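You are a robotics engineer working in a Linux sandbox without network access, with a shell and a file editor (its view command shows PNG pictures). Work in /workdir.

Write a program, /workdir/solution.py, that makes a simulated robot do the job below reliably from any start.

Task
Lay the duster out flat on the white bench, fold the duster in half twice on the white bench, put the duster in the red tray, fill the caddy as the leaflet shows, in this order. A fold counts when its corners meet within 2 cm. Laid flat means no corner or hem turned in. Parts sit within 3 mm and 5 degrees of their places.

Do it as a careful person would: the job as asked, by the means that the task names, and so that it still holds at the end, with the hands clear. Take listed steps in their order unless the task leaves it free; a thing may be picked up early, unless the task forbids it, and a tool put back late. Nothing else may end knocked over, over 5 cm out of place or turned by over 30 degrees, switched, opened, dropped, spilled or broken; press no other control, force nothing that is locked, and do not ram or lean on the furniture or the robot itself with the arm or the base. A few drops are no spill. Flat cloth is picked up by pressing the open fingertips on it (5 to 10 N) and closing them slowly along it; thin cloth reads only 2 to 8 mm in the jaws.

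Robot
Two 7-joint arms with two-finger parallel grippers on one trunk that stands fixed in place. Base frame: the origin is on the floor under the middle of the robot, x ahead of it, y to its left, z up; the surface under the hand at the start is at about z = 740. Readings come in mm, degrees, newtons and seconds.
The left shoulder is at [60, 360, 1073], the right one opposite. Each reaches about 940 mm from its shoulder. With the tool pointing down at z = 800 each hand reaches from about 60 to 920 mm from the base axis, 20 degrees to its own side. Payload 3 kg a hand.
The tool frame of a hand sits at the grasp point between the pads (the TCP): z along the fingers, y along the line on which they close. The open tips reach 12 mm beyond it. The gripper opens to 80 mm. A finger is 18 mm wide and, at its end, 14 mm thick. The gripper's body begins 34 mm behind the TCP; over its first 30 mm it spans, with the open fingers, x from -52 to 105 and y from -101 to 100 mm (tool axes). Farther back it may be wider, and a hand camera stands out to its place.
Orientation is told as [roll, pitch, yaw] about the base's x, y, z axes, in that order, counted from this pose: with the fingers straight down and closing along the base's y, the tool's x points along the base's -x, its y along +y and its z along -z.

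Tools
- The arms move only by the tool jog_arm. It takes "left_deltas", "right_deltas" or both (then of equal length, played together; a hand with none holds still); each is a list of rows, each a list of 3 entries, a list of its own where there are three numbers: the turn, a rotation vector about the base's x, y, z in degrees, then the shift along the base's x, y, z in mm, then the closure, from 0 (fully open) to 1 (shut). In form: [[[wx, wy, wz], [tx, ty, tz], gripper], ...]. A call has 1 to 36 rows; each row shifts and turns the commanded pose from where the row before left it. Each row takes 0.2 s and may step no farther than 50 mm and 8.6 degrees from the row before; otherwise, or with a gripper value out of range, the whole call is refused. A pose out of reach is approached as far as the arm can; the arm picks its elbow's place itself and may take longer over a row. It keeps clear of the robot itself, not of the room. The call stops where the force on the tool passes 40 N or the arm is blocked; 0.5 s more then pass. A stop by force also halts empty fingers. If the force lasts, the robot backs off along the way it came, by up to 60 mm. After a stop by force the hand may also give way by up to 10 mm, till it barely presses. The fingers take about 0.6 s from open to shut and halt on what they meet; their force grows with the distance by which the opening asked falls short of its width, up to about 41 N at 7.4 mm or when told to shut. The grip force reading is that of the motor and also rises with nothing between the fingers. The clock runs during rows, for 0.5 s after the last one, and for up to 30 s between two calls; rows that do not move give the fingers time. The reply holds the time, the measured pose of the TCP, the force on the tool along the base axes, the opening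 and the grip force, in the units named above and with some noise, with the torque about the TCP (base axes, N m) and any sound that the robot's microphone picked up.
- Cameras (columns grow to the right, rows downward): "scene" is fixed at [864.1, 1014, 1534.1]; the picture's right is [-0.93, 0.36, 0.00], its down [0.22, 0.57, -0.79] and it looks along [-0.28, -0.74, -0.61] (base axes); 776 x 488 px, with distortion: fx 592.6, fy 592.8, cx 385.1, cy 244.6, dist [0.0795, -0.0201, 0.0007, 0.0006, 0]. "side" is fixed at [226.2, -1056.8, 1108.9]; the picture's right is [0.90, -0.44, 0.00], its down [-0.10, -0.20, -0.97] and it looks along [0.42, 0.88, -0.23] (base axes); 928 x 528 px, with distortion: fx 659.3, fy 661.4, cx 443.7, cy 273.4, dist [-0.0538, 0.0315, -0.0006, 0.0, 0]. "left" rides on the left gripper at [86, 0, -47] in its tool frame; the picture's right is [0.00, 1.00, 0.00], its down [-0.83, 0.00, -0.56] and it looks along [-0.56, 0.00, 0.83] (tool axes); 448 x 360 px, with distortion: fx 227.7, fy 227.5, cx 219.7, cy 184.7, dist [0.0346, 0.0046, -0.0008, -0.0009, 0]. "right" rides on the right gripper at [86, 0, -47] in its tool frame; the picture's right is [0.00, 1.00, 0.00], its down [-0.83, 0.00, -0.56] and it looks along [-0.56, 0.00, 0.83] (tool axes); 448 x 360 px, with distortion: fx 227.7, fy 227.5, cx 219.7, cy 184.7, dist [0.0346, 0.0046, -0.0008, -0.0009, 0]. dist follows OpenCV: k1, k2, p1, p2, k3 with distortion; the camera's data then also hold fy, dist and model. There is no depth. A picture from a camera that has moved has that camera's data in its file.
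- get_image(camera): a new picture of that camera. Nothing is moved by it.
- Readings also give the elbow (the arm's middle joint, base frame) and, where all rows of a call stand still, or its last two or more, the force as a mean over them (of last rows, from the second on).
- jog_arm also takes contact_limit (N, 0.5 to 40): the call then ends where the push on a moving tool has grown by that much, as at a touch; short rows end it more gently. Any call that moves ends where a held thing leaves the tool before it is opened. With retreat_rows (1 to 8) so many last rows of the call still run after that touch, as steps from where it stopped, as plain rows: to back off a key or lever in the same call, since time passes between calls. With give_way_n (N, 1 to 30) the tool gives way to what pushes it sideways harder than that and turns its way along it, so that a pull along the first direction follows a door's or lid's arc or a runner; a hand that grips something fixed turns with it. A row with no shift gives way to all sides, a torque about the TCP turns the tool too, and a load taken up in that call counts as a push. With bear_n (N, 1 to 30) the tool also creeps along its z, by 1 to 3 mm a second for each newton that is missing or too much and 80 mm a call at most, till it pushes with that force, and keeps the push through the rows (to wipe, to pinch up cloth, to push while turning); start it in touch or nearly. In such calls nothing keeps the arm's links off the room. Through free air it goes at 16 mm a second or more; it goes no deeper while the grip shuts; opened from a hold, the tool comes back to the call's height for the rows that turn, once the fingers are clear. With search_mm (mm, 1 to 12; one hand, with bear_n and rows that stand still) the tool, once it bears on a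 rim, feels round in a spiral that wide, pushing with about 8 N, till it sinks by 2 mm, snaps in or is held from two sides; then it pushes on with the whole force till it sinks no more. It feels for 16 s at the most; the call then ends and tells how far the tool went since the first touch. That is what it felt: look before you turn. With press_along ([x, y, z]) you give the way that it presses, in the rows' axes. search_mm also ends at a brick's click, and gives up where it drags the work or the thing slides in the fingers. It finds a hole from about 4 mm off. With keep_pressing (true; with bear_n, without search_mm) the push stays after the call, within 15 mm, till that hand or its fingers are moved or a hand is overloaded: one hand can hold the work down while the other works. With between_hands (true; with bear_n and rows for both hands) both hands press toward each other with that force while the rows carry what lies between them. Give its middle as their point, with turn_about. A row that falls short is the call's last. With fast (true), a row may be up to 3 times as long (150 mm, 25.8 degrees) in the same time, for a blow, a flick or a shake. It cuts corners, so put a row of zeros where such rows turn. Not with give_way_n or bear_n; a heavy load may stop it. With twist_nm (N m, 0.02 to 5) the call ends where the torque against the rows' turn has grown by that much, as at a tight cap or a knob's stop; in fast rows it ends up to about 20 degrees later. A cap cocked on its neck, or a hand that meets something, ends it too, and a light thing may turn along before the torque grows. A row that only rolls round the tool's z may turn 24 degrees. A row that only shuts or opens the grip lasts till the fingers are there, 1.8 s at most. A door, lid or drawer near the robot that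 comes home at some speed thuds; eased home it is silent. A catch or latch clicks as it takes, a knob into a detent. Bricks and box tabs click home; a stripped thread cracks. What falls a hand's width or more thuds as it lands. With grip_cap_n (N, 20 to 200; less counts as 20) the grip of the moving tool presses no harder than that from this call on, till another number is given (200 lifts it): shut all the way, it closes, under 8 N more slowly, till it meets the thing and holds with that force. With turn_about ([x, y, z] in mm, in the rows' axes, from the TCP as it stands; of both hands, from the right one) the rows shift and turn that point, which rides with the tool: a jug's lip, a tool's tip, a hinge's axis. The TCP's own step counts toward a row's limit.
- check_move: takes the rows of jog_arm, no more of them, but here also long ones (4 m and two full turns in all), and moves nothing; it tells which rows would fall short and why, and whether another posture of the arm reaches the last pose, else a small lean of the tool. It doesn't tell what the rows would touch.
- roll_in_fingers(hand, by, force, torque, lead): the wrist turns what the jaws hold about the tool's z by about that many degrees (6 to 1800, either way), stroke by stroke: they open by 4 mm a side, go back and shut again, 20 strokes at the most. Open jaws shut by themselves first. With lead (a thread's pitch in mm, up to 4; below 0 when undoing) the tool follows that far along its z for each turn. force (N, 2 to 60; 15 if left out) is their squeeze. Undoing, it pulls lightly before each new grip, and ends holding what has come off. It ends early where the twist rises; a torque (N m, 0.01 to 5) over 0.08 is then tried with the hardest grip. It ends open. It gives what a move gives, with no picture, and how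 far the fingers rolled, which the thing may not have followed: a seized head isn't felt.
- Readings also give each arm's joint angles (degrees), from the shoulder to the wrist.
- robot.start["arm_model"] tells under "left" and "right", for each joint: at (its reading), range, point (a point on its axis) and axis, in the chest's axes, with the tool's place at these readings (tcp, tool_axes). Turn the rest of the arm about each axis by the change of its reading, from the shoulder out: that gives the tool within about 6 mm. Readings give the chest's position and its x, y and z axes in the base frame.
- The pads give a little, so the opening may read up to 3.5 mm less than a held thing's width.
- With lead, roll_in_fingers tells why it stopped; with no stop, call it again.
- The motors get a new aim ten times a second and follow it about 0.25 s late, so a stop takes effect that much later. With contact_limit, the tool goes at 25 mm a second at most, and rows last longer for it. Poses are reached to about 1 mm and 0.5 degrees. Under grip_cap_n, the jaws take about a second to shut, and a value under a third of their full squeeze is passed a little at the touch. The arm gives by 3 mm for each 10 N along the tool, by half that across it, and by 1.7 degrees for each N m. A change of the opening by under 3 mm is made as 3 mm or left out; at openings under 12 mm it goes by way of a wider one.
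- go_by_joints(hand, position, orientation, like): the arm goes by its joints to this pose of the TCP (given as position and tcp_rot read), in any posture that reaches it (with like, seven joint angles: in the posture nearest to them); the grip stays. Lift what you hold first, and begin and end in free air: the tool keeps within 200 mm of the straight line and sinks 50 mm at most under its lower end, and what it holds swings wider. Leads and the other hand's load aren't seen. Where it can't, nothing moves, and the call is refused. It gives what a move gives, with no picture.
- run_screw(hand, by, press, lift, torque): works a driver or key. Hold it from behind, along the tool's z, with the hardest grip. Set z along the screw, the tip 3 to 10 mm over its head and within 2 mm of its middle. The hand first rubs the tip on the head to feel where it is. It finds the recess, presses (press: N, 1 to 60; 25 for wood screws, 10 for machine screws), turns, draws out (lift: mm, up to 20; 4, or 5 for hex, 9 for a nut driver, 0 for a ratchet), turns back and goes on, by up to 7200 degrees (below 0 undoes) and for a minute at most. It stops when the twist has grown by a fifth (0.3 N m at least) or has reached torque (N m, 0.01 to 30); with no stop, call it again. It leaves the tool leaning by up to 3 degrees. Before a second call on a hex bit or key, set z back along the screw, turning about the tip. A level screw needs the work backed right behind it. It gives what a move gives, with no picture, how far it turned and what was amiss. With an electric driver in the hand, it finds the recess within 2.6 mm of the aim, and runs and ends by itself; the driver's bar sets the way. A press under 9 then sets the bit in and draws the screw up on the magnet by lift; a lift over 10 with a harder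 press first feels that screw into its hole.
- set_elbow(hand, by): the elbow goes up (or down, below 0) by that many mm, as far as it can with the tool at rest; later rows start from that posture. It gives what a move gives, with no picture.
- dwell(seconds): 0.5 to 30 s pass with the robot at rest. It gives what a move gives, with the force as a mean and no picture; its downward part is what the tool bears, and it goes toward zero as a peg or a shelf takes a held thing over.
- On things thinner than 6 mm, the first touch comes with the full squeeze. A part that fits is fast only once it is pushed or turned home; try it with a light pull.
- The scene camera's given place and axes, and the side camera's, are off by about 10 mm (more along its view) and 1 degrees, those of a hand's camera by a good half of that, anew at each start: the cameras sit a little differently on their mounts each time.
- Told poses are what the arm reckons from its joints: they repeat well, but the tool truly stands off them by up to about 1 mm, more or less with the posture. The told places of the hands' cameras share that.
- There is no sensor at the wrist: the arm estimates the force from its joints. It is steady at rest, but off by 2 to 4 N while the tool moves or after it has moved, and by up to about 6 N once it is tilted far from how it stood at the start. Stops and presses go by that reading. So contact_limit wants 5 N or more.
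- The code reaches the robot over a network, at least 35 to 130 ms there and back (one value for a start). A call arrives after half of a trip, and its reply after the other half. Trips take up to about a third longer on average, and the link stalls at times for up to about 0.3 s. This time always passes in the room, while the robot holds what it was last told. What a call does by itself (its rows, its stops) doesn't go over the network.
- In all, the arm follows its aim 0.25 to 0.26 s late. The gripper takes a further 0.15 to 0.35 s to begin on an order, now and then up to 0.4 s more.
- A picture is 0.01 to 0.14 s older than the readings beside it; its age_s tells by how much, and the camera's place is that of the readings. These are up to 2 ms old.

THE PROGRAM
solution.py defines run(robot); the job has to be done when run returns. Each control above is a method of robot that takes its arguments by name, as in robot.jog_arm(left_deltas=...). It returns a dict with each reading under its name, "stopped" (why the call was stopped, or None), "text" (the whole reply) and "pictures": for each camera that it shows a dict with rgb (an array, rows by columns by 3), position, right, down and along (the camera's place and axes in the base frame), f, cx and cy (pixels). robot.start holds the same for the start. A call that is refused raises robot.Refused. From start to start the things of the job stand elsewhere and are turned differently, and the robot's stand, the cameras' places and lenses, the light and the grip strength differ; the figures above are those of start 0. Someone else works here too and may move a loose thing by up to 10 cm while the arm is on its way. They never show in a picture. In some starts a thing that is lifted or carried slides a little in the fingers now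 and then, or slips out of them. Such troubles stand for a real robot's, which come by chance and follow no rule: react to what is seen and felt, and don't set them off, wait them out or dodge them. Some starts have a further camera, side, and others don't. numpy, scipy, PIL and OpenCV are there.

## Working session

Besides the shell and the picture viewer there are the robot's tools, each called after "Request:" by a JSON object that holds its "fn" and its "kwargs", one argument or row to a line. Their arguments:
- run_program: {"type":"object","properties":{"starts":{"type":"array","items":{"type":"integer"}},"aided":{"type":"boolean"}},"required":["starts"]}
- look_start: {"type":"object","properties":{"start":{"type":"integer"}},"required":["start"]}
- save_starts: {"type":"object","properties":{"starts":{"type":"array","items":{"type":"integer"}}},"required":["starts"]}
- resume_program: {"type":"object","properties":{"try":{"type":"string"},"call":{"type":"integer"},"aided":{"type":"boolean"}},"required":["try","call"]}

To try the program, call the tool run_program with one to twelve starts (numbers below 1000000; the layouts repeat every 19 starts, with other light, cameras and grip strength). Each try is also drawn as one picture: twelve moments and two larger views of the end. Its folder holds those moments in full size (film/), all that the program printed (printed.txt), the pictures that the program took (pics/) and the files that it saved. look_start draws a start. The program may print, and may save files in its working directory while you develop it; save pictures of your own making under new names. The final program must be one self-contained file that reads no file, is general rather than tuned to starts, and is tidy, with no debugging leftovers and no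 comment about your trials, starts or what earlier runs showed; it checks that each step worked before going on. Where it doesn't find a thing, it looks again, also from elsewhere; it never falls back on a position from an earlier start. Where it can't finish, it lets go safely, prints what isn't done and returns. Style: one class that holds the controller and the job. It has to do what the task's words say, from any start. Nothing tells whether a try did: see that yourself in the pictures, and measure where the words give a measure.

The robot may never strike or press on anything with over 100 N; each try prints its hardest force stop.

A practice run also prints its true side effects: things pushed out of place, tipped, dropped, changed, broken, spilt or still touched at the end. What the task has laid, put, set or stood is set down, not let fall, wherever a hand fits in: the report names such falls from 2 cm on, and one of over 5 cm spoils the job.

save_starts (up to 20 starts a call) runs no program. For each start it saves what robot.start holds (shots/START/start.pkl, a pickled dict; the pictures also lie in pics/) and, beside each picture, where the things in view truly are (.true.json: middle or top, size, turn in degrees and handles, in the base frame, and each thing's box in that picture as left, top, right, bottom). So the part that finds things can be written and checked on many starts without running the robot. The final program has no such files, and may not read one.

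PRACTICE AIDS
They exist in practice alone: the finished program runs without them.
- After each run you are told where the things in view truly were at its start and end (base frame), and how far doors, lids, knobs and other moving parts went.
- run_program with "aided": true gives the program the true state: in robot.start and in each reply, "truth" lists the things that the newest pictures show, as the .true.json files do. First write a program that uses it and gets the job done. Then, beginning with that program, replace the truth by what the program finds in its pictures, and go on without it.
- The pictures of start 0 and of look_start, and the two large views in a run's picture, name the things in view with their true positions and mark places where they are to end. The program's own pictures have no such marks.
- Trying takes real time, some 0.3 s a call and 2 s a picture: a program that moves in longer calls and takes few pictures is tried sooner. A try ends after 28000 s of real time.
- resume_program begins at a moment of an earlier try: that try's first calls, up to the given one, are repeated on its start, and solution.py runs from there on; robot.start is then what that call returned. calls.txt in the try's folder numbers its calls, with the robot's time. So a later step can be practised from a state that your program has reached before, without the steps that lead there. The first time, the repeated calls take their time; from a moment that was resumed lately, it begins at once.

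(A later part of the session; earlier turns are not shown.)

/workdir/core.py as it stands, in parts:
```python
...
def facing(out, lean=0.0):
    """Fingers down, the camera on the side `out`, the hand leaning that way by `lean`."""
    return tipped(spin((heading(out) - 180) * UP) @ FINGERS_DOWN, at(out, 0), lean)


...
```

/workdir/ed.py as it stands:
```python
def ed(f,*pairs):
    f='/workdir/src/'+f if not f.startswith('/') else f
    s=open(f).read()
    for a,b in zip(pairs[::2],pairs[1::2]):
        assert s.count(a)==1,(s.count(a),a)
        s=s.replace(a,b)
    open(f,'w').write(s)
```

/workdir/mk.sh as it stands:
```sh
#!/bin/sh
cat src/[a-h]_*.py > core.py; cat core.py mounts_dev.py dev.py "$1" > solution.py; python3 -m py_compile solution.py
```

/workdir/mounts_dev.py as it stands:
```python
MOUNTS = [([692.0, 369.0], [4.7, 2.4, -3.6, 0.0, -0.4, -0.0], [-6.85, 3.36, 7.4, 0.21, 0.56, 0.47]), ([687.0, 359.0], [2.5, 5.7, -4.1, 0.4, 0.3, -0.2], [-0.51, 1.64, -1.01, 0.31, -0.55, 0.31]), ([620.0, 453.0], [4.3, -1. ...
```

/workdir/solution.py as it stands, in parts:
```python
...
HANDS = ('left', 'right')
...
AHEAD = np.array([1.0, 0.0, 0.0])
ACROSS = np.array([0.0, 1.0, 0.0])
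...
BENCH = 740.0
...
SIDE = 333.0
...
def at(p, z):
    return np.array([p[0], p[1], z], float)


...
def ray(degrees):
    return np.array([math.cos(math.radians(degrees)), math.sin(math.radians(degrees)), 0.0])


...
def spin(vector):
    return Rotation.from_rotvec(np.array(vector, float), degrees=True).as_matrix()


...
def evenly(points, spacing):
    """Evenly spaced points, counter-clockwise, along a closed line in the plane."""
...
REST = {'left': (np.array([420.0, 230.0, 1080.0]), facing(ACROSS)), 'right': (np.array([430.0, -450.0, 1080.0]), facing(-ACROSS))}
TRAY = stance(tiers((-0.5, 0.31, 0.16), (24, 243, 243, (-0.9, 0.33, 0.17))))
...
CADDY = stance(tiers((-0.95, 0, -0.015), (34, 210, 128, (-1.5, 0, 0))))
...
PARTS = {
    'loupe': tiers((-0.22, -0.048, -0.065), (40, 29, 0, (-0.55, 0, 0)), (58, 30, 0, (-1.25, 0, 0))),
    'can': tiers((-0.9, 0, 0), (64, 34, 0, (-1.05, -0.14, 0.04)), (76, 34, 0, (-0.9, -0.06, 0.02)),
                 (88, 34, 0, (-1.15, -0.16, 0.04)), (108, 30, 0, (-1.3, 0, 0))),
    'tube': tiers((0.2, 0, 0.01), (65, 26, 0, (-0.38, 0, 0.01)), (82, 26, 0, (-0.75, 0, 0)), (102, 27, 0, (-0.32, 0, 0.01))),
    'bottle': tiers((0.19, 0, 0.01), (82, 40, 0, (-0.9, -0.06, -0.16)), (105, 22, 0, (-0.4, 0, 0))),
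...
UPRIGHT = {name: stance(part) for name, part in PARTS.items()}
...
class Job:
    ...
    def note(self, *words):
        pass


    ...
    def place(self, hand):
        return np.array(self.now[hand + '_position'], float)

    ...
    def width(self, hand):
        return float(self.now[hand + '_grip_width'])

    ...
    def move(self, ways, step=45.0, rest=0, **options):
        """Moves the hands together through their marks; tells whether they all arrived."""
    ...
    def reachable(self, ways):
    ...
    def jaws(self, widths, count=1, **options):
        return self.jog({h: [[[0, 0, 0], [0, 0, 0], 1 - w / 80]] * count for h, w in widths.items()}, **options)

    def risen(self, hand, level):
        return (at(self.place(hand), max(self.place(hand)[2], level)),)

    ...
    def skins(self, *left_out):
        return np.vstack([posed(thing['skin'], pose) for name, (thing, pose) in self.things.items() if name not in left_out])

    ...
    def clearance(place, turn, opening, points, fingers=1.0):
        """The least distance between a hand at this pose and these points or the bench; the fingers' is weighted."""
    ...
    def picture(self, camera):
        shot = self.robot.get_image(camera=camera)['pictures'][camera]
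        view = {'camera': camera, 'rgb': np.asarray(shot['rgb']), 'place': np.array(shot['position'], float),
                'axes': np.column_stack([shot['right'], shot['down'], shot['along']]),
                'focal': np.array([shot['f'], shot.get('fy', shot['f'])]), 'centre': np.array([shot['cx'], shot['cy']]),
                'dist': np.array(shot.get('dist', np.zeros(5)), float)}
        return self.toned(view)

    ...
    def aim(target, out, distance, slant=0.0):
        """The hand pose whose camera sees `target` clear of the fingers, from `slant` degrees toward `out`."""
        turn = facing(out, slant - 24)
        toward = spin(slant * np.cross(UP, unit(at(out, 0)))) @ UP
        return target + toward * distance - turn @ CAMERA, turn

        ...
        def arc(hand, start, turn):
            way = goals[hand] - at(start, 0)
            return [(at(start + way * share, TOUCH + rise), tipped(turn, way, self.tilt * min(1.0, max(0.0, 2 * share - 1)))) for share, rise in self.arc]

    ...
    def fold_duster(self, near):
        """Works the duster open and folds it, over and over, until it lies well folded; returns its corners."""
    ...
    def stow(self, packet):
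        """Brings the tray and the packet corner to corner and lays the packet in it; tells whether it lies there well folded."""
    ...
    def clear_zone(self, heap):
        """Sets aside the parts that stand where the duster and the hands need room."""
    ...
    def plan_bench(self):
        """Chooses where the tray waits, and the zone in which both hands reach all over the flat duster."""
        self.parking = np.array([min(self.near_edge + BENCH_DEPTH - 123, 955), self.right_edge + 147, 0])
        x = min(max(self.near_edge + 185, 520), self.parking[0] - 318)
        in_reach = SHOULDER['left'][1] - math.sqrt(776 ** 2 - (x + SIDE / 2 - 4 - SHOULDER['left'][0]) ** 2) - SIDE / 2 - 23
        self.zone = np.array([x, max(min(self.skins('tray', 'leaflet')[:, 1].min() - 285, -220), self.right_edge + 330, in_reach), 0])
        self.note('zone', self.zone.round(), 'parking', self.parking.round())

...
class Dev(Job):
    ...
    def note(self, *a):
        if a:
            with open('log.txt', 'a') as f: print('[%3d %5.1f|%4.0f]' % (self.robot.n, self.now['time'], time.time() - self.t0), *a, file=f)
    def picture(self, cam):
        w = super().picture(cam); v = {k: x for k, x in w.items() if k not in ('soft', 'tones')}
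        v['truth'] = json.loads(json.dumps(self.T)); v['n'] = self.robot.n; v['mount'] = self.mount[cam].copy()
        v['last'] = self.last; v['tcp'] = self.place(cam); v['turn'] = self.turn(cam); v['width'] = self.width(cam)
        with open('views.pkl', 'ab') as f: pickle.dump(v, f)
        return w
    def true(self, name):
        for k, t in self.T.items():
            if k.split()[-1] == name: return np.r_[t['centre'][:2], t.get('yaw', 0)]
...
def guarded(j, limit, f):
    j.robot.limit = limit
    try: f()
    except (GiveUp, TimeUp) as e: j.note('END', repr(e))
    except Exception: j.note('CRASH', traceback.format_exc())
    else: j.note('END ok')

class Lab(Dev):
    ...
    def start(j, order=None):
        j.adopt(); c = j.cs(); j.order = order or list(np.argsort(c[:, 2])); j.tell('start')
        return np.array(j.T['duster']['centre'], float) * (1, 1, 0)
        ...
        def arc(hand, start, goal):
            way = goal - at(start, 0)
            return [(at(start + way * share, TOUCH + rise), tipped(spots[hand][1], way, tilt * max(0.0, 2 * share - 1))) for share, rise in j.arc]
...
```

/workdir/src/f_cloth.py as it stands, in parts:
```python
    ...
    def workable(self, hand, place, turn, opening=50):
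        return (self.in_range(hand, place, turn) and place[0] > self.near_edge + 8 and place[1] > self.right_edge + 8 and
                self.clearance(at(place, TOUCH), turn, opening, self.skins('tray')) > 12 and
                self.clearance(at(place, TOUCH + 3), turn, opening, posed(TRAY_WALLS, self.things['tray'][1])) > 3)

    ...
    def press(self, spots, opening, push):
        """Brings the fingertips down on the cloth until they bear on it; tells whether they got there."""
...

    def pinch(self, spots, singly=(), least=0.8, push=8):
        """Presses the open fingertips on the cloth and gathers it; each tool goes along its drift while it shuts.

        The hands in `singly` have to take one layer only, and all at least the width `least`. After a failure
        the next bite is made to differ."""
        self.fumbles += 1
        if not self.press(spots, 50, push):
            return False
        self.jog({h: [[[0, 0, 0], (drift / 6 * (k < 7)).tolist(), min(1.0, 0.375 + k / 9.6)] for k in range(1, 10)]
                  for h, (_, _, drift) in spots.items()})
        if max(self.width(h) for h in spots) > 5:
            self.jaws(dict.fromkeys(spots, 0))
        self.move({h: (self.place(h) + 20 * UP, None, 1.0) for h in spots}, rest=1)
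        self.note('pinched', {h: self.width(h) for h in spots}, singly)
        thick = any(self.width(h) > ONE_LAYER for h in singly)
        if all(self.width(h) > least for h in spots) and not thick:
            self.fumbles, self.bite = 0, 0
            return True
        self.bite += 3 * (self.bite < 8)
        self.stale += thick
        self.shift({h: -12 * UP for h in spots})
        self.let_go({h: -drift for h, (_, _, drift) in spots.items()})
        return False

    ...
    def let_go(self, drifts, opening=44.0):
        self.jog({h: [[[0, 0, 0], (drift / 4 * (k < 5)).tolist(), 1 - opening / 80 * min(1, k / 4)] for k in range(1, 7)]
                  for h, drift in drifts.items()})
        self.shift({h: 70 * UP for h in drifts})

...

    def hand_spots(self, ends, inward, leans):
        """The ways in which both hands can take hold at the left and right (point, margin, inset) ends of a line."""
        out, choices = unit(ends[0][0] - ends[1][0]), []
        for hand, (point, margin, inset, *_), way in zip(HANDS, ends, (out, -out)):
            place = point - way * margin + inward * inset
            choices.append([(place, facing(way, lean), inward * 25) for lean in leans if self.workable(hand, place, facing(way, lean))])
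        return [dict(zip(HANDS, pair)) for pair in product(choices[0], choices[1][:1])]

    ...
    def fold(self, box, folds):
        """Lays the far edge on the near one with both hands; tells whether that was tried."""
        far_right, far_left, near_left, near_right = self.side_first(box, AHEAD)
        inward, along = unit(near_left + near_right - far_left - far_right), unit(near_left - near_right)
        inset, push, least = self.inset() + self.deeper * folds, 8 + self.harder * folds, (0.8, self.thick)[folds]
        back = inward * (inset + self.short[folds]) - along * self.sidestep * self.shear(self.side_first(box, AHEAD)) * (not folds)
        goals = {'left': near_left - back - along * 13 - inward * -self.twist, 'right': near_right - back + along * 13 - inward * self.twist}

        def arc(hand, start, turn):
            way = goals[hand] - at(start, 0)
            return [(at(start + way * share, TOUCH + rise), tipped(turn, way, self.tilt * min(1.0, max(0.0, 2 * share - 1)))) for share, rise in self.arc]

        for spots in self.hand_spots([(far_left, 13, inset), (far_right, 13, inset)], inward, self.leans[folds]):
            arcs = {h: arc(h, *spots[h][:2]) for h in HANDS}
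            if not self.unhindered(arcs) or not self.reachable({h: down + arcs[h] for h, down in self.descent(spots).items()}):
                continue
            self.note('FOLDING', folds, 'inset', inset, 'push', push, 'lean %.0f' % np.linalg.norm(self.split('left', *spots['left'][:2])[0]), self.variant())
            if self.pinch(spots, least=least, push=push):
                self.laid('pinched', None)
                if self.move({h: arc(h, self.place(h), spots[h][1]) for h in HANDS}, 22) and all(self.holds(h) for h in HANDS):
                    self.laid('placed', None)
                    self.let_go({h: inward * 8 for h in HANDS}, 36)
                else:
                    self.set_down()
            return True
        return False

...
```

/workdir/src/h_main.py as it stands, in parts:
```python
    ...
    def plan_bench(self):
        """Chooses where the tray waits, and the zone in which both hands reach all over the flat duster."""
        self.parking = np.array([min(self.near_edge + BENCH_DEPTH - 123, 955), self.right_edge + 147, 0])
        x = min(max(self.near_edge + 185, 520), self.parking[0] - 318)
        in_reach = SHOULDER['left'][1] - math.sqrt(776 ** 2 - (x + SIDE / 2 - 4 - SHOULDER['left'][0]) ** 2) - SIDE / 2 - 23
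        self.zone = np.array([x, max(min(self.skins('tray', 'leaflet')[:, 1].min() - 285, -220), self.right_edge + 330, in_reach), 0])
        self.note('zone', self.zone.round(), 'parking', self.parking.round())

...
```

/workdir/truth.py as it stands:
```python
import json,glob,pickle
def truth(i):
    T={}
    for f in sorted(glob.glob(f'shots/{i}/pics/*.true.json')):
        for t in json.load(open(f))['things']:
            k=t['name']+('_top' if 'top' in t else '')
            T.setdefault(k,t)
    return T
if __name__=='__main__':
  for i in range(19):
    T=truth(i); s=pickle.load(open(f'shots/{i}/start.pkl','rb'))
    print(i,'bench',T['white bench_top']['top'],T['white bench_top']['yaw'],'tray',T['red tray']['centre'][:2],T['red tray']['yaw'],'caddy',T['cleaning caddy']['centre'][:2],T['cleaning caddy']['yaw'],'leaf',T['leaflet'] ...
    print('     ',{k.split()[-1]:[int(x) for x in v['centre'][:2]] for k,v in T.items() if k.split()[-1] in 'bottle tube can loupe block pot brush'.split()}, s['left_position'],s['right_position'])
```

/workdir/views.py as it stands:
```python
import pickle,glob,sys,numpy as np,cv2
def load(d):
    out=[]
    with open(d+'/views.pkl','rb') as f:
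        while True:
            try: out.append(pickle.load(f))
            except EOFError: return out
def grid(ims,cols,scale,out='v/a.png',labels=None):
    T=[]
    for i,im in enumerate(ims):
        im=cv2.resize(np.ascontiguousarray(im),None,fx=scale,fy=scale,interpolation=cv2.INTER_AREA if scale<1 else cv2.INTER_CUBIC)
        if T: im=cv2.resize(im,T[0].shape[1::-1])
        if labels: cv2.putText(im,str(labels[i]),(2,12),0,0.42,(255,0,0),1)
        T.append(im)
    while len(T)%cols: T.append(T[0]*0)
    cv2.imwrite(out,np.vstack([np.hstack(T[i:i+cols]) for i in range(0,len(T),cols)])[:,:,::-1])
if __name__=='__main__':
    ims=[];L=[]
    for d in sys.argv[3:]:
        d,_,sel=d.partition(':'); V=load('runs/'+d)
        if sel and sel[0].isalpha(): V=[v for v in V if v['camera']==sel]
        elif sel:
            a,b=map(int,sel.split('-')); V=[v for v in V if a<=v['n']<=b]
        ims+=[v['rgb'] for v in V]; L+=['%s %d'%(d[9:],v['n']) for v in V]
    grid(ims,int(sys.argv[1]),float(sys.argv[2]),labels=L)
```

```bash
cd /workdir && tail -3 runs/045_start71/calls.txt; cat runs/046_start71/log.txt | cut -c1-200 | tail -32
```

```text
216 382.1 s jog_arm
217 386.1 s jog_arm
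218 386.2 s get_image
[  3  21.0|  18] >> start L1 [516, 66, 750] [[154, 14, -9], [54, -193, -9], [64, -91, -9]] 2d 230 3d 230 top 806.0
[  4  22.2|  19] left joints [-13.0, -7.0, -3.0, 129.0, -5.0, 57.0, -103.0]
[  4  22.2|  19] right joints [21.0, -16.0, -0.0, 141.0, -21.0, 45.0, -116.0]
[  6  27.2|  30] TRUE [[516, 66, 750], [580, -25, 741], [570, -127, 741], [670, 80, 741]] top 806.0 open 0.26
[  6  27.2|  30] sheet [[514, 81], [596, -133], [728, -55], [654, 89]] [ 65. -11.  -3. -25.] [46.  18.1 42.7 43. ] 3730
[  6  27.2|  30] slew [623.  -4.   0.] [ 470. -160.    0.] -21
[  9  33.2|  44] press {'right': (755.5, -1.9)}
[ 15  46.2| 101] see_tray [ 519. -341.] [243. 246.] 15
[ 15  46.2| 101] tray [ 519.3 -340.9   14.8] err [ 0.3  1.1 -0.2]
[ 24  62.3| 130] see_tray [ 705. -396.] [243. 245.] 15
[ 24  62.3| 130] tray [ 704.9 -394.7   14.5] err [ 0.9 -0.7 -0.5]
[ 25  62.3| 130] view True 100
[ 29  69.0| 142] view True 68
[ 33  74.2| 151] left joints [-8.0, 23.0, 55.0, 135.0, -118.0, 16.0, 107.0]
[ 35  79.1| 157] left unwound [30.0, -30.0, -10.0, 147.0, -5.0, 63.0, -66.0]
[ 35  79.1| 157] right joints [19.0, -35.0, -30.0, 146.0, -18.0, 66.0, -88.0]
[ 37  82.5| 164] TRUE [[418, -45, 766], [398, -129, 742], [482, -228, 741], [545, -75, 741]] top 800.0 open 0.27
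[ 37  82.5| 164] sheet [[380, -102], [452, -273], [604, -186], [475, 8]] folds 2 [ 21.  10.  68. -19.] [62.1 21.2 47.7 53.7] shear -44 creases 4411
[ 37  82.5| 164] STOWED False
[ 38  82.5| 169] >> stowed L1 [418, -45, 766] [[127, -30, -25], [64, -183, -25], [-20, -84, -24]] 2d 194 3d 195 top 800.0
[ 40  85.5| 174] see_tray [ 705. -396.] [243. 245.] 15
[ 40  85.5| 174] tray [ 704.7 -394.9   14.5] err [ 0.7 -0.9 -0.5]
[ 49  97.5| 209] see_tray [ 547. -275.] [243. 245.] 14
[ 49  97.5| 209] tray [ 547.7 -275.5   14.7] err [ 0.7 -0.5 -0.3]
[ 50  97.5| 216] >> home L1 [406, -19, 769] [[99, -22, -28], [13, -162, -28], [-18, -96, -27]] 2d 164 3d 165 top 801.0
[ 51  98.6| 217] left joints [30.0, -30.0, -10.0, 147.0, -6.0, 63.0, -65.0]
[ 51  98.6| 217] right joints [29.0, 18.0, -25.0, 95.0, 9.0, 93.0, 3.0]
[ 55 101.9| 227] TRUE [[406, -19, 769], [388, -115, 742], [419, -181, 741], [505, -41, 741]] top 801.0 open 0.21
[ 55 101.9| 227] sheet [[483, 9], [370, -67], [379, -197], [548, -138]] [-30. -34.  14.  -4.] [54.1 18.5 15.1 50.4] 3491
[ 57 104.9| 236] END ok
```

Request:
{"fn": "resume_program", "kwargs": {
  "try": "045_start71",
  "call": 218,
  "aided": true
}}

```text
start 71: the program ran to its end; ended at 483 s after 66 calls; force stops 0; side effects: none; picture: runs/047_start71/film.png
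truly, at the start (base frame, mm): duster middle [607.0, -3.0, 762.0], its own corners [[516.0, 66.0, 750.0], [580.0, -25.0, 741.0], [570.0, -127.0, 741.0], [670.0, 80.0, 741.0]], 26% lying open; white bench top [698.0, 50.0, 740.0], turned -90.0 degrees; red tray top [548.0, -275.0, 744.0], turned -90.0 degrees; cleaning caddy middle [620.0, 453.0, 757.0], turned 106.0 degrees; alcohol bottle middle [478.0, 473.0, 792.0], turned 65.0 degrees; swab tube middle [490.0, 606.0, 791.0], turned 148.0 degrees; contact cleaner can middle [523.0, 144.0, 794.0], turned -116.0 degrees; inspection loupe middle [450.0, 317.0, 769.0], turned 26.0 degrees; abrasive block middle [518.0, 225.0, 772.0], turned 93.0 degrees; grease pot middle [440.0, 192.0, 770.0], turned -119.0 degrees; terminal brush middle [653.0, 139.0, 781.0], turned -38.0 degrees; leaflet middle [835.0, 369.0, 873.0], turned -92.0 degrees; red tray middle [548.0, -275.0, 752.0], turned -90.0 degrees
truly, at the end (base frame, mm): duster middle [529.0, -276.0, 749.0], its own corners [[439.0, -205.0, 745.0], [454.0, -220.0, 763.0], [450.0, -198.0, 753.0], [440.0, -210.0, 747.0]], 26% lying open; white bench top [698.0, 50.0, 740.0], turned -90.0 degrees; red tray top [548.0, -273.0, 744.0], turned -91.0 degrees; cleaning caddy middle [620.0, 453.0, 757.0], turned 106.0 degrees; alcohol bottle middle [478.0, 473.0, 792.0], turned 65.0 degrees; swab tube middle [490.0, 606.0, 791.0], turned 148.0 degrees; contact cleaner can middle [523.0, 144.0, 794.0], turned -116.0 degrees; inspection loupe middle [450.0, 317.0, 769.0], turned 26.0 degrees; abrasive block middle [518.0, 225.0, 772.0], turned 93.0 degrees; grease pot middle [440.0, 192.0, 770.0], turned -119.0 degrees; terminal brush middle [653.0, 139.0, 781.0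], turned -38.0 degrees; red tray middle [548.0, -273.0, 752.0], turned -91.0 degrees
```

```bash
cd /workdir && cat runs/047_start71/log.txt | cut -c1-200 | grep -v joints; python3 - <<'EOF'
from views import *
V=load('runs/047_start71')
grid([v['rgb'][::-1,::-1][70:] for v in V[1:]],4,0.9,labels=[v['n'] for v in V[1:]])
EOF
```

```text
[  3 386.2|  18] >> start L1 [468, 24, 741] [[-3, -6, 1], [-2, 9, 8], [3, -16, 17]] 2d 25 3d 27 top 765.0
[  6 390.2|  27] TRUE [[468, 24, 741], [471, 8, 758], [466, 33, 749], [465, 18, 742]] top 765.0 open 0.26
[  6 390.2|  27] sheet [[464, 31], [467, -142], [633, -134], [633, 31]] [9. 1. 0. 4.] [ 5.9  2.9  3.2 12.6] 189
[  6 390.2|  27] slew [549. -53.   0.] [ 470. -160.    0.] -1
[  9 395.8|  44] press {'right': (756.4, 0.9)}
[ 13 404.3|  78] see_tray [ 913. -391.] [244. 249.] 89
[ 13 404.3|  78] tray [ 9.155e+02 -3.907e+02 -9.000e-01] err [ 1.5 -0.7  0.1]
[ 22 419.3| 107] see_tray [ 703. -393.] [244. 243.] 89
[ 22 419.3| 107] tray [ 7.030e+02 -3.929e+02 -5.000e-01] err [-0.  -0.9  0.5]
[ 23 419.3| 107] view True 100
[ 27 425.8| 120] view True 68
[ 33 433.9| 137] TRUE [[391, -80, 741], [393, -96, 757], [390, -71, 749], [388, -86, 742]] top 765.0 open 0.27
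[ 33 433.9| 137] sheet [[387, -72], [386, -247], [554, -241], [556, -77]] folds 2 [ 9.  3. -0.  4.] [ 5.   2.4  3.3 11.7] shear -3 creases 347
[ 33 433.9| 137] draw_in [ 554. -241.    0.] ((260, 830), (120, 830), (35, 798), (0, 774))
[ 36 440.5| 150] press {'right': (755.8, -7.8)}
[ 37 441.7| 156] press {'right': (755.3, -0.6)}
[ 40 445.9| 179] pinched {'right': 4.9} ()
[ 46 458.0| 237] left unwound [30.0, -30.0, -10.0, 147.0, -6.0, 63.0, -66.0]
[ 48 460.4| 242] TRUE [[593, -325, 745], [608, -340, 763], [603, -318, 753], [594, -330, 747]] top 770.0 open 0.26
[ 48 460.4| 242] sheet [[595, -319], [615, -487], [779, -470], [759, -307]] folds 2 [ 4.  0. -1. -0.] [8.9 3.1 4.7 2.4] shear 8 creases 297
[ 48 460.4| 242] STOWED False
[ 49 460.4| 248] >> stowed L1 [593, -325, 745] [[1, -5, 2], [10, 7, 8], [15, -15, 18]] 2d 23 3d 28 top 770.0
[ 51 462.6| 253] see_tray [ 703. -393.] [243. 243.] 89
[ 51 462.6| 253] tray [ 7.033e+02 -3.929e+02 -7.000e-01] err [ 0.3 -0.9  0.3]
[ 60 477.6| 281] see_tray [ 549. -274.] [243. 243.] 89
[ 60 477.6| 281] tray [ 549.  -273.7   -1.1] err [ 1.  -0.7 -0.1]
[ 61 477.6| 287] >> home L1 [439, -205, 745] [[1, -5, 2], [11, 7, 8], [15, -15, 18]] 2d 22 3d 28 top 770.0
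[ 64 479.9| 293] TRUE [[439, -205, 745], [454, -220, 763], [450, -198, 753], [440, -210, 747]] top 770.0 open 0.26
[ 64 479.9| 293] sheet [[440, -198], [459, -368], [626, -353], [608, -187]] [6. 3. 2. 3.] [9.1 2.9 3.9 3.2] 388
[ 66 482.9| 298] END ok
```

View /workdir/v/a.png

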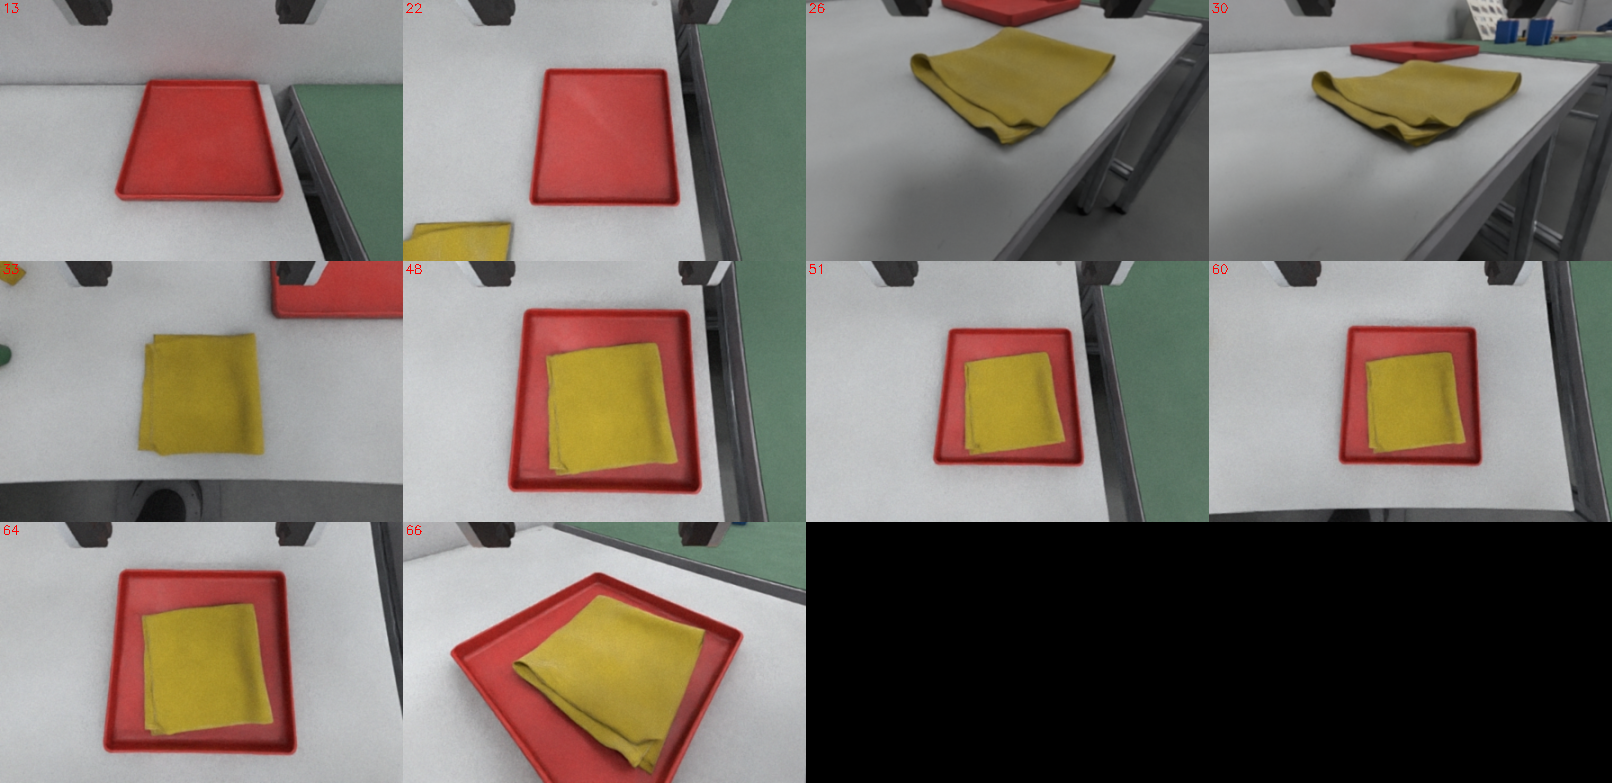

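```bash
cd /workdir && cat > e25.py <<'EOF'

ARCS = {'hinge': Dev.arc, 'low': ((0.1, 40), (0.3, 64), (0.6, 64), (0.86, 42), (0.97, 22), (1, 14)),
        'over': Dev.arc[:-1] + ((1.05, 14), (1, 14))}
class Exp(Dev):
    kind = 'hinge'
    def corners_now(j):
        return np.array(j.T['duster']['own_corners'], float)
    def error(j, folds):
        c = j.corners_now()[:, :2]; d = np.linalg.norm(c[:, None] - c, axis=2)
        return d.max() if folds == 2 else (d + 999 * np.eye(4)).min(1).max()
    def variant(j): return '%s side %.1f' % (j.kind, j.sidestep)
    def open_up(j, outline):
        r = j.rng
        j.shear_limit, j.sidestep = [(7, 0.0), (99, 0.5)][int(r.random() < 0.35)]
        j.stretch = float(r.choice([0.3, 0.5]))
        j.undo = [(34, False), (10, True)][r.integers(2)]
        high = int(r.choice([812, 830, 855])); j.stow_route = ((260, high), (120, high), (35, 798), (0, 774))
        j.leans = ((int(r.choice([4, 10])), 10, 6, 0, 20), (6, 10, 0, 20))
        return super().open_up(outline)
    def fold(j, box, folds):
        j.kind = 'hinge' if folds else str(j.rng.choice(['hinge', 'low', 'over'])); j.arc = ARCS[j.kind]
        return super().fold(box, folds)
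    def laid(j, kind, start):
        if kind in ('pinched', 'placed'):
            j.last = kind
            for h in HANDS: j.picture(h)
            j.last = None
            j.note('STAGE', kind, j.corners_now().astype(int).tolist(), [j.place(h).round().astype(int).tolist() for h in HANDS], [j.width(h) for h in HANDS])
        if kind == 'staged':
            for out, slant, dist in ((135, 40, 170), (135, 60, 140)):
                pose = j.aim(at(start + 70 * (ACROSS - AHEAD), BENCH + 10), ray(out), dist, slant)
                way = {'left': [j.risen('left', 900), (at(pose[0], 900), pose[1], 0.0), (pose[0],)]}
                j.move({'right': [j.risen('right', 950), REST['right']]})
                ok = j.reachable(way); j.note('view', ok, round(j.clearance(*pose, 80, j.skins())))
                if ok and j.clearance(*pose, 80, j.skins()) > 10:
                    j.move(way, rest=1); j.last = 'slant'; j.picture('left'); j.last = None
    def neat(j, outline, box, folds, level=0.0):
        seen = super().neat(outline, box, folds, level)
        if not folds: return seen
        e = j.error(folds); j.note('VERDICT', folds, level, seen, 'true %.0f' % e, 'fumbles', j.fumbles)
        return e < (13.5, 34)[folds - 1] + 8 * (j.now['time'] > 560)
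def run(robot):
    j = Exp(robot)
    guarded(j, 3900, j.work)
EOF
./mk.sh e25.py
cat > t18.py <<'EOF'
import pickle, sys, numpy as np, traceback, os
exec(open('solution.py').read())
from truth import truth
class Fake:
    Refused = ValueError
    def __init__(s, st): s.start = dict(st); s.now = dict(st); s.now['stopped']=None; s.now['text']=''; s.w = 4.5
    def check_move(s, **k): return {'text': 'ok'}
    def get_image(s, **k): return {}
    def jog_arm(s, **k):
        n = dict(s.now)
        for h in HANDS:
            for w, t, g in k.get(h + '_deltas', []):
                assert np.linalg.norm(t) <= 50.01 and np.linalg.norm(w) <= 8.61 and 0 <= g <= 1, (w, t, g)
                n[h+'_position'] = (np.array(n[h+'_position']) + t).tolist()
                R = spin(w) @ Rotation.from_euler('xyz', n[h+'_tcp_rot'], degrees=True).as_matrix()
                n[h+'_tcp_rot'] = Rotation.from_matrix(R).as_euler('xyz', degrees=True).tolist()
                n[h+'_grip_width'] = max(s.w, 80 * (1 - g))
        s.now = n; return n
def rect(c, w, h, sh=0): return evenly(np.array([[c[0]+w/2, c[1]-h/2+sh], [c[0]+w/2, c[1]+h/2+sh], [c[0]-w/2, c[1]+h/2-sh], [c[0]-w/2, c[1]-h/2-sh]]), 2.0)
for i in range(19):
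    F = Fake(pickle.load(open('shots/%d/start.pkl' % i, 'rb'))); j = Exp(F); logs = []
    j.note = lambda *a: logs.append(a) if a else None
    j.T.update(truth(i)); B = j.T['white bench_top']['top']; j.near_edge, j.right_edge = B[0] - 340, B[1] - 590
    j.things['tray'] = TRAY, np.array([B[0] - 150, B[1] - 325, 0]); j.things['caddy'] = CADDY, j.true('caddy')
    for k in PARTS:
        if j.true(k) is not None: j.things[k] = UPRIGHT[k], j.true(k)
    j.picture = lambda h: None; j.creases = lambda *a: 0; j.error = lambda f: 5
    def take(name, side, lean): F.w = PARTS[name]['neck']; j.jaws({'left': 0}); return True
    j.take = take; j.see_parts = lambda *a: logs.append(('LOOK',))
    def slide(g): j.things['tray'] = TRAY, np.array(g, float)
    j.slide_tray = slide
    j.plan_bench(); j.clear_zone(None); F.w = 4.5; slide(j.parking); z = j.zone
    spot = np.array([z[0] + 160, j.parking[1], 0]); start = spot + (150 + SIDE / 4) * (ACROSS - AHEAD)
    seq = [rect(z, 333, 333, 6), rect(z, 333, 333), rect(z - 83 * AHEAD, 166, 333), rect(z - 83 * AHEAD, 166, 333), rect(z + 83 * ACROSS, 333, 166)] + [rect(z + (-83, 83, 0), 166, 166)] * 2 + [rect(start, 166, 166), rect(spot, 166, 166)]
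    j.see_duster = lambda *a: seq.pop(0)
    try:
        ok = j.stow(j.fold_duster(z)); slide(j.parking); F.w = 2.0; j.open_up(rect(z - 83 * AHEAD, 166, 333))
    except Exception: traceback.print_exc(); ok = None
    print(i, z.round(), ok, [(a[1], a[2][:2].tolist()) for a in logs if a[0] == 'ASIDE'], [(a[0], a[1], a[6]) if a[0] == 'FOLDING' else a[:4] if a[0] == 'DO' and i < 2 else a[0] for a in logs if a[0] in ('DO', 'FOLDING', 'square_up', 'draw_out', 'LOOK')])
EOF
python3 t18.py 2>&1 | cut -c1-260
```

```text
Traceback (most recent call last):
  File "/workdir/t18.py", line 37, in <module>
    ok = j.stow(j.fold_duster(z)); slide(j.parking); F.w = 2.0; j.open_up(rect(z - 83 * AHEAD, 166, 333))
                ~~~~~~~~~~~~~^^^
  File "<string>", line 1198, in fold_duster
  File "<string>", line 1160, in tidy
  File "<string>", line 1141, in examine
  File "/workdir/t18.py", line 35, in <lambda>
    j.see_duster = lambda *a: seq.pop(0)
                              ~~~~~~~^^^
IndexError: pop from empty list
Traceback (most recent call last):
  File "/workdir/t18.py", line 37, in <module>
    ok = j.stow(j.fold_duster(z)); slide(j.parking); F.w = 2.0; j.open_up(rect(z - 83 * AHEAD, 166, 333))
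                ~~~~~~~~~~~~~^^^
  File "<string>", line 1198, in fold_duster
  File "<string>", line 1160, in tidy
  File "<string>", line 1141, in examine
  File "/workdir/t18.py", line 35, in <lambda>
    j.see_duster = lambda *a: seq.pop(0)
                              ~~~~~~~^^^
IndexError: pop from empty list
0 [ 520. -210.    0.] True [] ['square_up', ('FOLDING', 0, 'lean 10'), ('FOLDING', 1, 'lean 6'), ('DO', 'hem', 62, [([354.0, -44.0], 13, 34), ([354.0, -376.0], 13, 34)])]
1 [ 543. -228.    0.] True [] ['square_up', ('FOLDING', 0, 'lean 6'), ('FOLDING', 1, 'lean 6'), ('DO', 'hem', 62, [([377.0, -61.0], 13, 10), ([377.0, -394.0], 13, 10)])]
2 [ 520. -266.    0.] True [] ['square_up', ('FOLDING', 0, 'lean 10'), ('FOLDING', 1, 'lean 6'), 'DO']
3 [ 543. -260.    0.] True [('loupe', [428.0, 60.0])] ['square_up', ('FOLDING', 0, 'lean 10'), ('FOLDING', 1, 'lean 6'), 'DO']
4 [ 520. -210.    0.] True [] ['square_up', ('FOLDING', 0, 'lean 10'), ('FOLDING', 1, 'lean 6'), 'DO']
5 [ 593. -174.    0.] True [('loupe', [688.0, 446.0])] ['square_up', ('FOLDING', 0, 'lean 6'), ('FOLDING', 1, 'lean 6'), 'DO']
6 [ 543. -220.    0.] True [] ['square_up', ('FOLDING', 0, 'lean 10'), ('FOLDING', 1, 'lean 6'), 'DO']
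7 [ 520. -241.    0.] True [] ['square_up', ('FOLDING', 0, 'lean 10'), ('FOLDING', 1, 'lean 6'), 'DO']
8 [ 593. -174.    0.] True [('tube', [478.0, 146.0])] ['square_up', ('FOLDING', 0, 'lean 10'), ('FOLDING', 1, 'lean 6'), 'DO']
9 [ 497. -254.    0.] None [] ['square_up', 'DO', 'DO', 'draw_out', 'DO', 'draw_out', 'draw_out', 'draw_out', 'draw_out']
10 [ 593. -174.    0.] True [('bottle', [658.0, 446.0]), ('brush', [538.0, 206.0]), ('pot', [598.0, 146.0])] ['square_up', ('FOLDING', 0, 'lean 6'), ('FOLDING', 1, 'lean 6'), 'DO']
11 [ 543. -238.    0.] True [] ['square_up', ('FOLDING', 0, 'lean 10'), ('FOLDING', 1, 'lean 6'), 'DO']
12 [ 543. -210.    0.] True [] ['square_up', ('FOLDING', 0, 'lean 10'), ('FOLDING', 1, 'lean 6'), 'DO']
13 [ 543. -224.    0.] True [] ['square_up', ('FOLDING', 0, 'lean 10'), ('FOLDING', 1, 'lean 6'), 'DO']
14 [ 543. -210.    0.] True [] ['square_up', ('FOLDING', 0, 'lean 10'), ('FOLDING', 1, 'lean 6'), 'DO']
15 [ 543. -220.    0.] True [] ['square_up', ('FOLDING', 0, 'lean 10'), ('FOLDING', 1, 'lean 6'), 'DO']
16 [ 543. -220.    0.] True [] ['square_up', ('FOLDING', 0, 'lean 10'), ('FOLDING', 1, 'lean 6'), 'DO']
17 [ 497. -301.    0.] None [] ['square_up', 'DO', 'DO', 'draw_out', 'DO', 'draw_out', 'draw_out', 'draw_out', 'draw_out']
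18 [ 593. -174.    0.] True [('pot', [478.0, 446.0])] ['square_up', ('FOLDING', 0, 'lean 10'), ('FOLDING', 1, 'lean 6'), 'DO']
```

```bash
cd /workdir && python3 - <<'EOF'
from ed import ed
ed('f_cloth.py',
"def pinch(self, spots, singly=(), least=0.8, push=8):", "def pinch(self, spots, singly=(), least=0.8, push=8, opening=50):",
"if not self.press(spots, 50, push):", "if not self.press(spots, opening, push):",
"min(1.0, 0.375 + k / 9.6)]", "min(1.0, 1 - opening / 80 * (1 - k / 6))]",
"self.let_go({h: -drift for h, (_, _, drift) in spots.items()})\n        return False", "self.let_go({h: -drift for h, (_, _, drift) in spots.items()}, opening - 6)\n        return False",
"def hand_spots(self, ends, inward, leans):", "def hand_spots(self, ends, inward, leans, opening=50):",
"place = point - way * margin + inward * inset\n", "place = point - way * margin + inward * (inset + 25 - opening / 2)\n",
"choices.append([(place, facing(way, lean), inward * 25) for lean in leans if self.workable(hand, place, facing(way, lean))])",
"choices.append([(place, facing(way, lean), inward * opening / 2) for lean in leans if self.workable(hand, place, facing(way, lean), opening)])",
"return [dict(zip(HANDS, pair)) for pair in product(choices[0], choices[1][:1])]", "return [dict(zip(HANDS, pair)) for pair in product(choices[0][:3], choices[1][:1] + choices[1][1:][-1:])]",
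"        for spots in self.hand_spots([(far_left, 13, inset), (far_right, 13, inset)], inward, self.leans[folds]):\n",
"        ends = [(far_left, 13, inset), (far_right, 13, inset)]\n        opening = 50 if self.hand_spots(ends, inward, self.leans[folds]) else 36\n        for spots in self.hand_spots(ends, inward, self.leans[folds], opening):\n",
"if self.pinch(spots, least=least, push=push):", "if self.pinch(spots, least=least, push=push, opening=opening):",
"'inset', inset, 'push', push,", "'inset', inset, 'push', push, 'opening', opening,",
"            return True\n        return False\n\n    def examine", "            return True\n        self.note('NOFOLD', folds, box[:, :2].round().tolist())\n        return False\n\n    def examine")
ed('h_main.py', "self.parking[0] - 318)", "self.parking[0] - 326)")
EOF
sed -i "s/a\[1\], a\[6\]) if/a[1], a[7], a[8]) if/" t18.py; ./mk.sh e25.py; python3 t18.py 2>&1 | cut -c1-220 | grep -E '^(9|17|10|3) '
```

```text
3 [ 543. -260.    0.] True [('loupe', [428.0, 60.0])] ['square_up', ('FOLDING', 0, 50, 'lean 10'), ('FOLDING', 1, 50, 'lean 6'), 'DO']
9 [ 489. -254.    0.] True [] ['square_up', ('FOLDING', 0, 36, 'lean 10'), ('FOLDING', 1, 50, 'lean 6'), 'DO']
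10 [ 593. -174.    0.] True [('bottle', [658.0, 446.0]), ('brush', [538.0, 206.0]), ('pot', [598.0, 146.0])] ['square_up', ('FOLDING', 0, 50, 'lean 6'), ('FOLDING', 1, 50, 'lean 6'), 'DO']
17 [ 489. -301.    0.] True [] ['square_up', ('FOLDING', 0, 36, 'lean 10'), ('FOLDING', 1, 50, 'lean 6'), 'DO']
```

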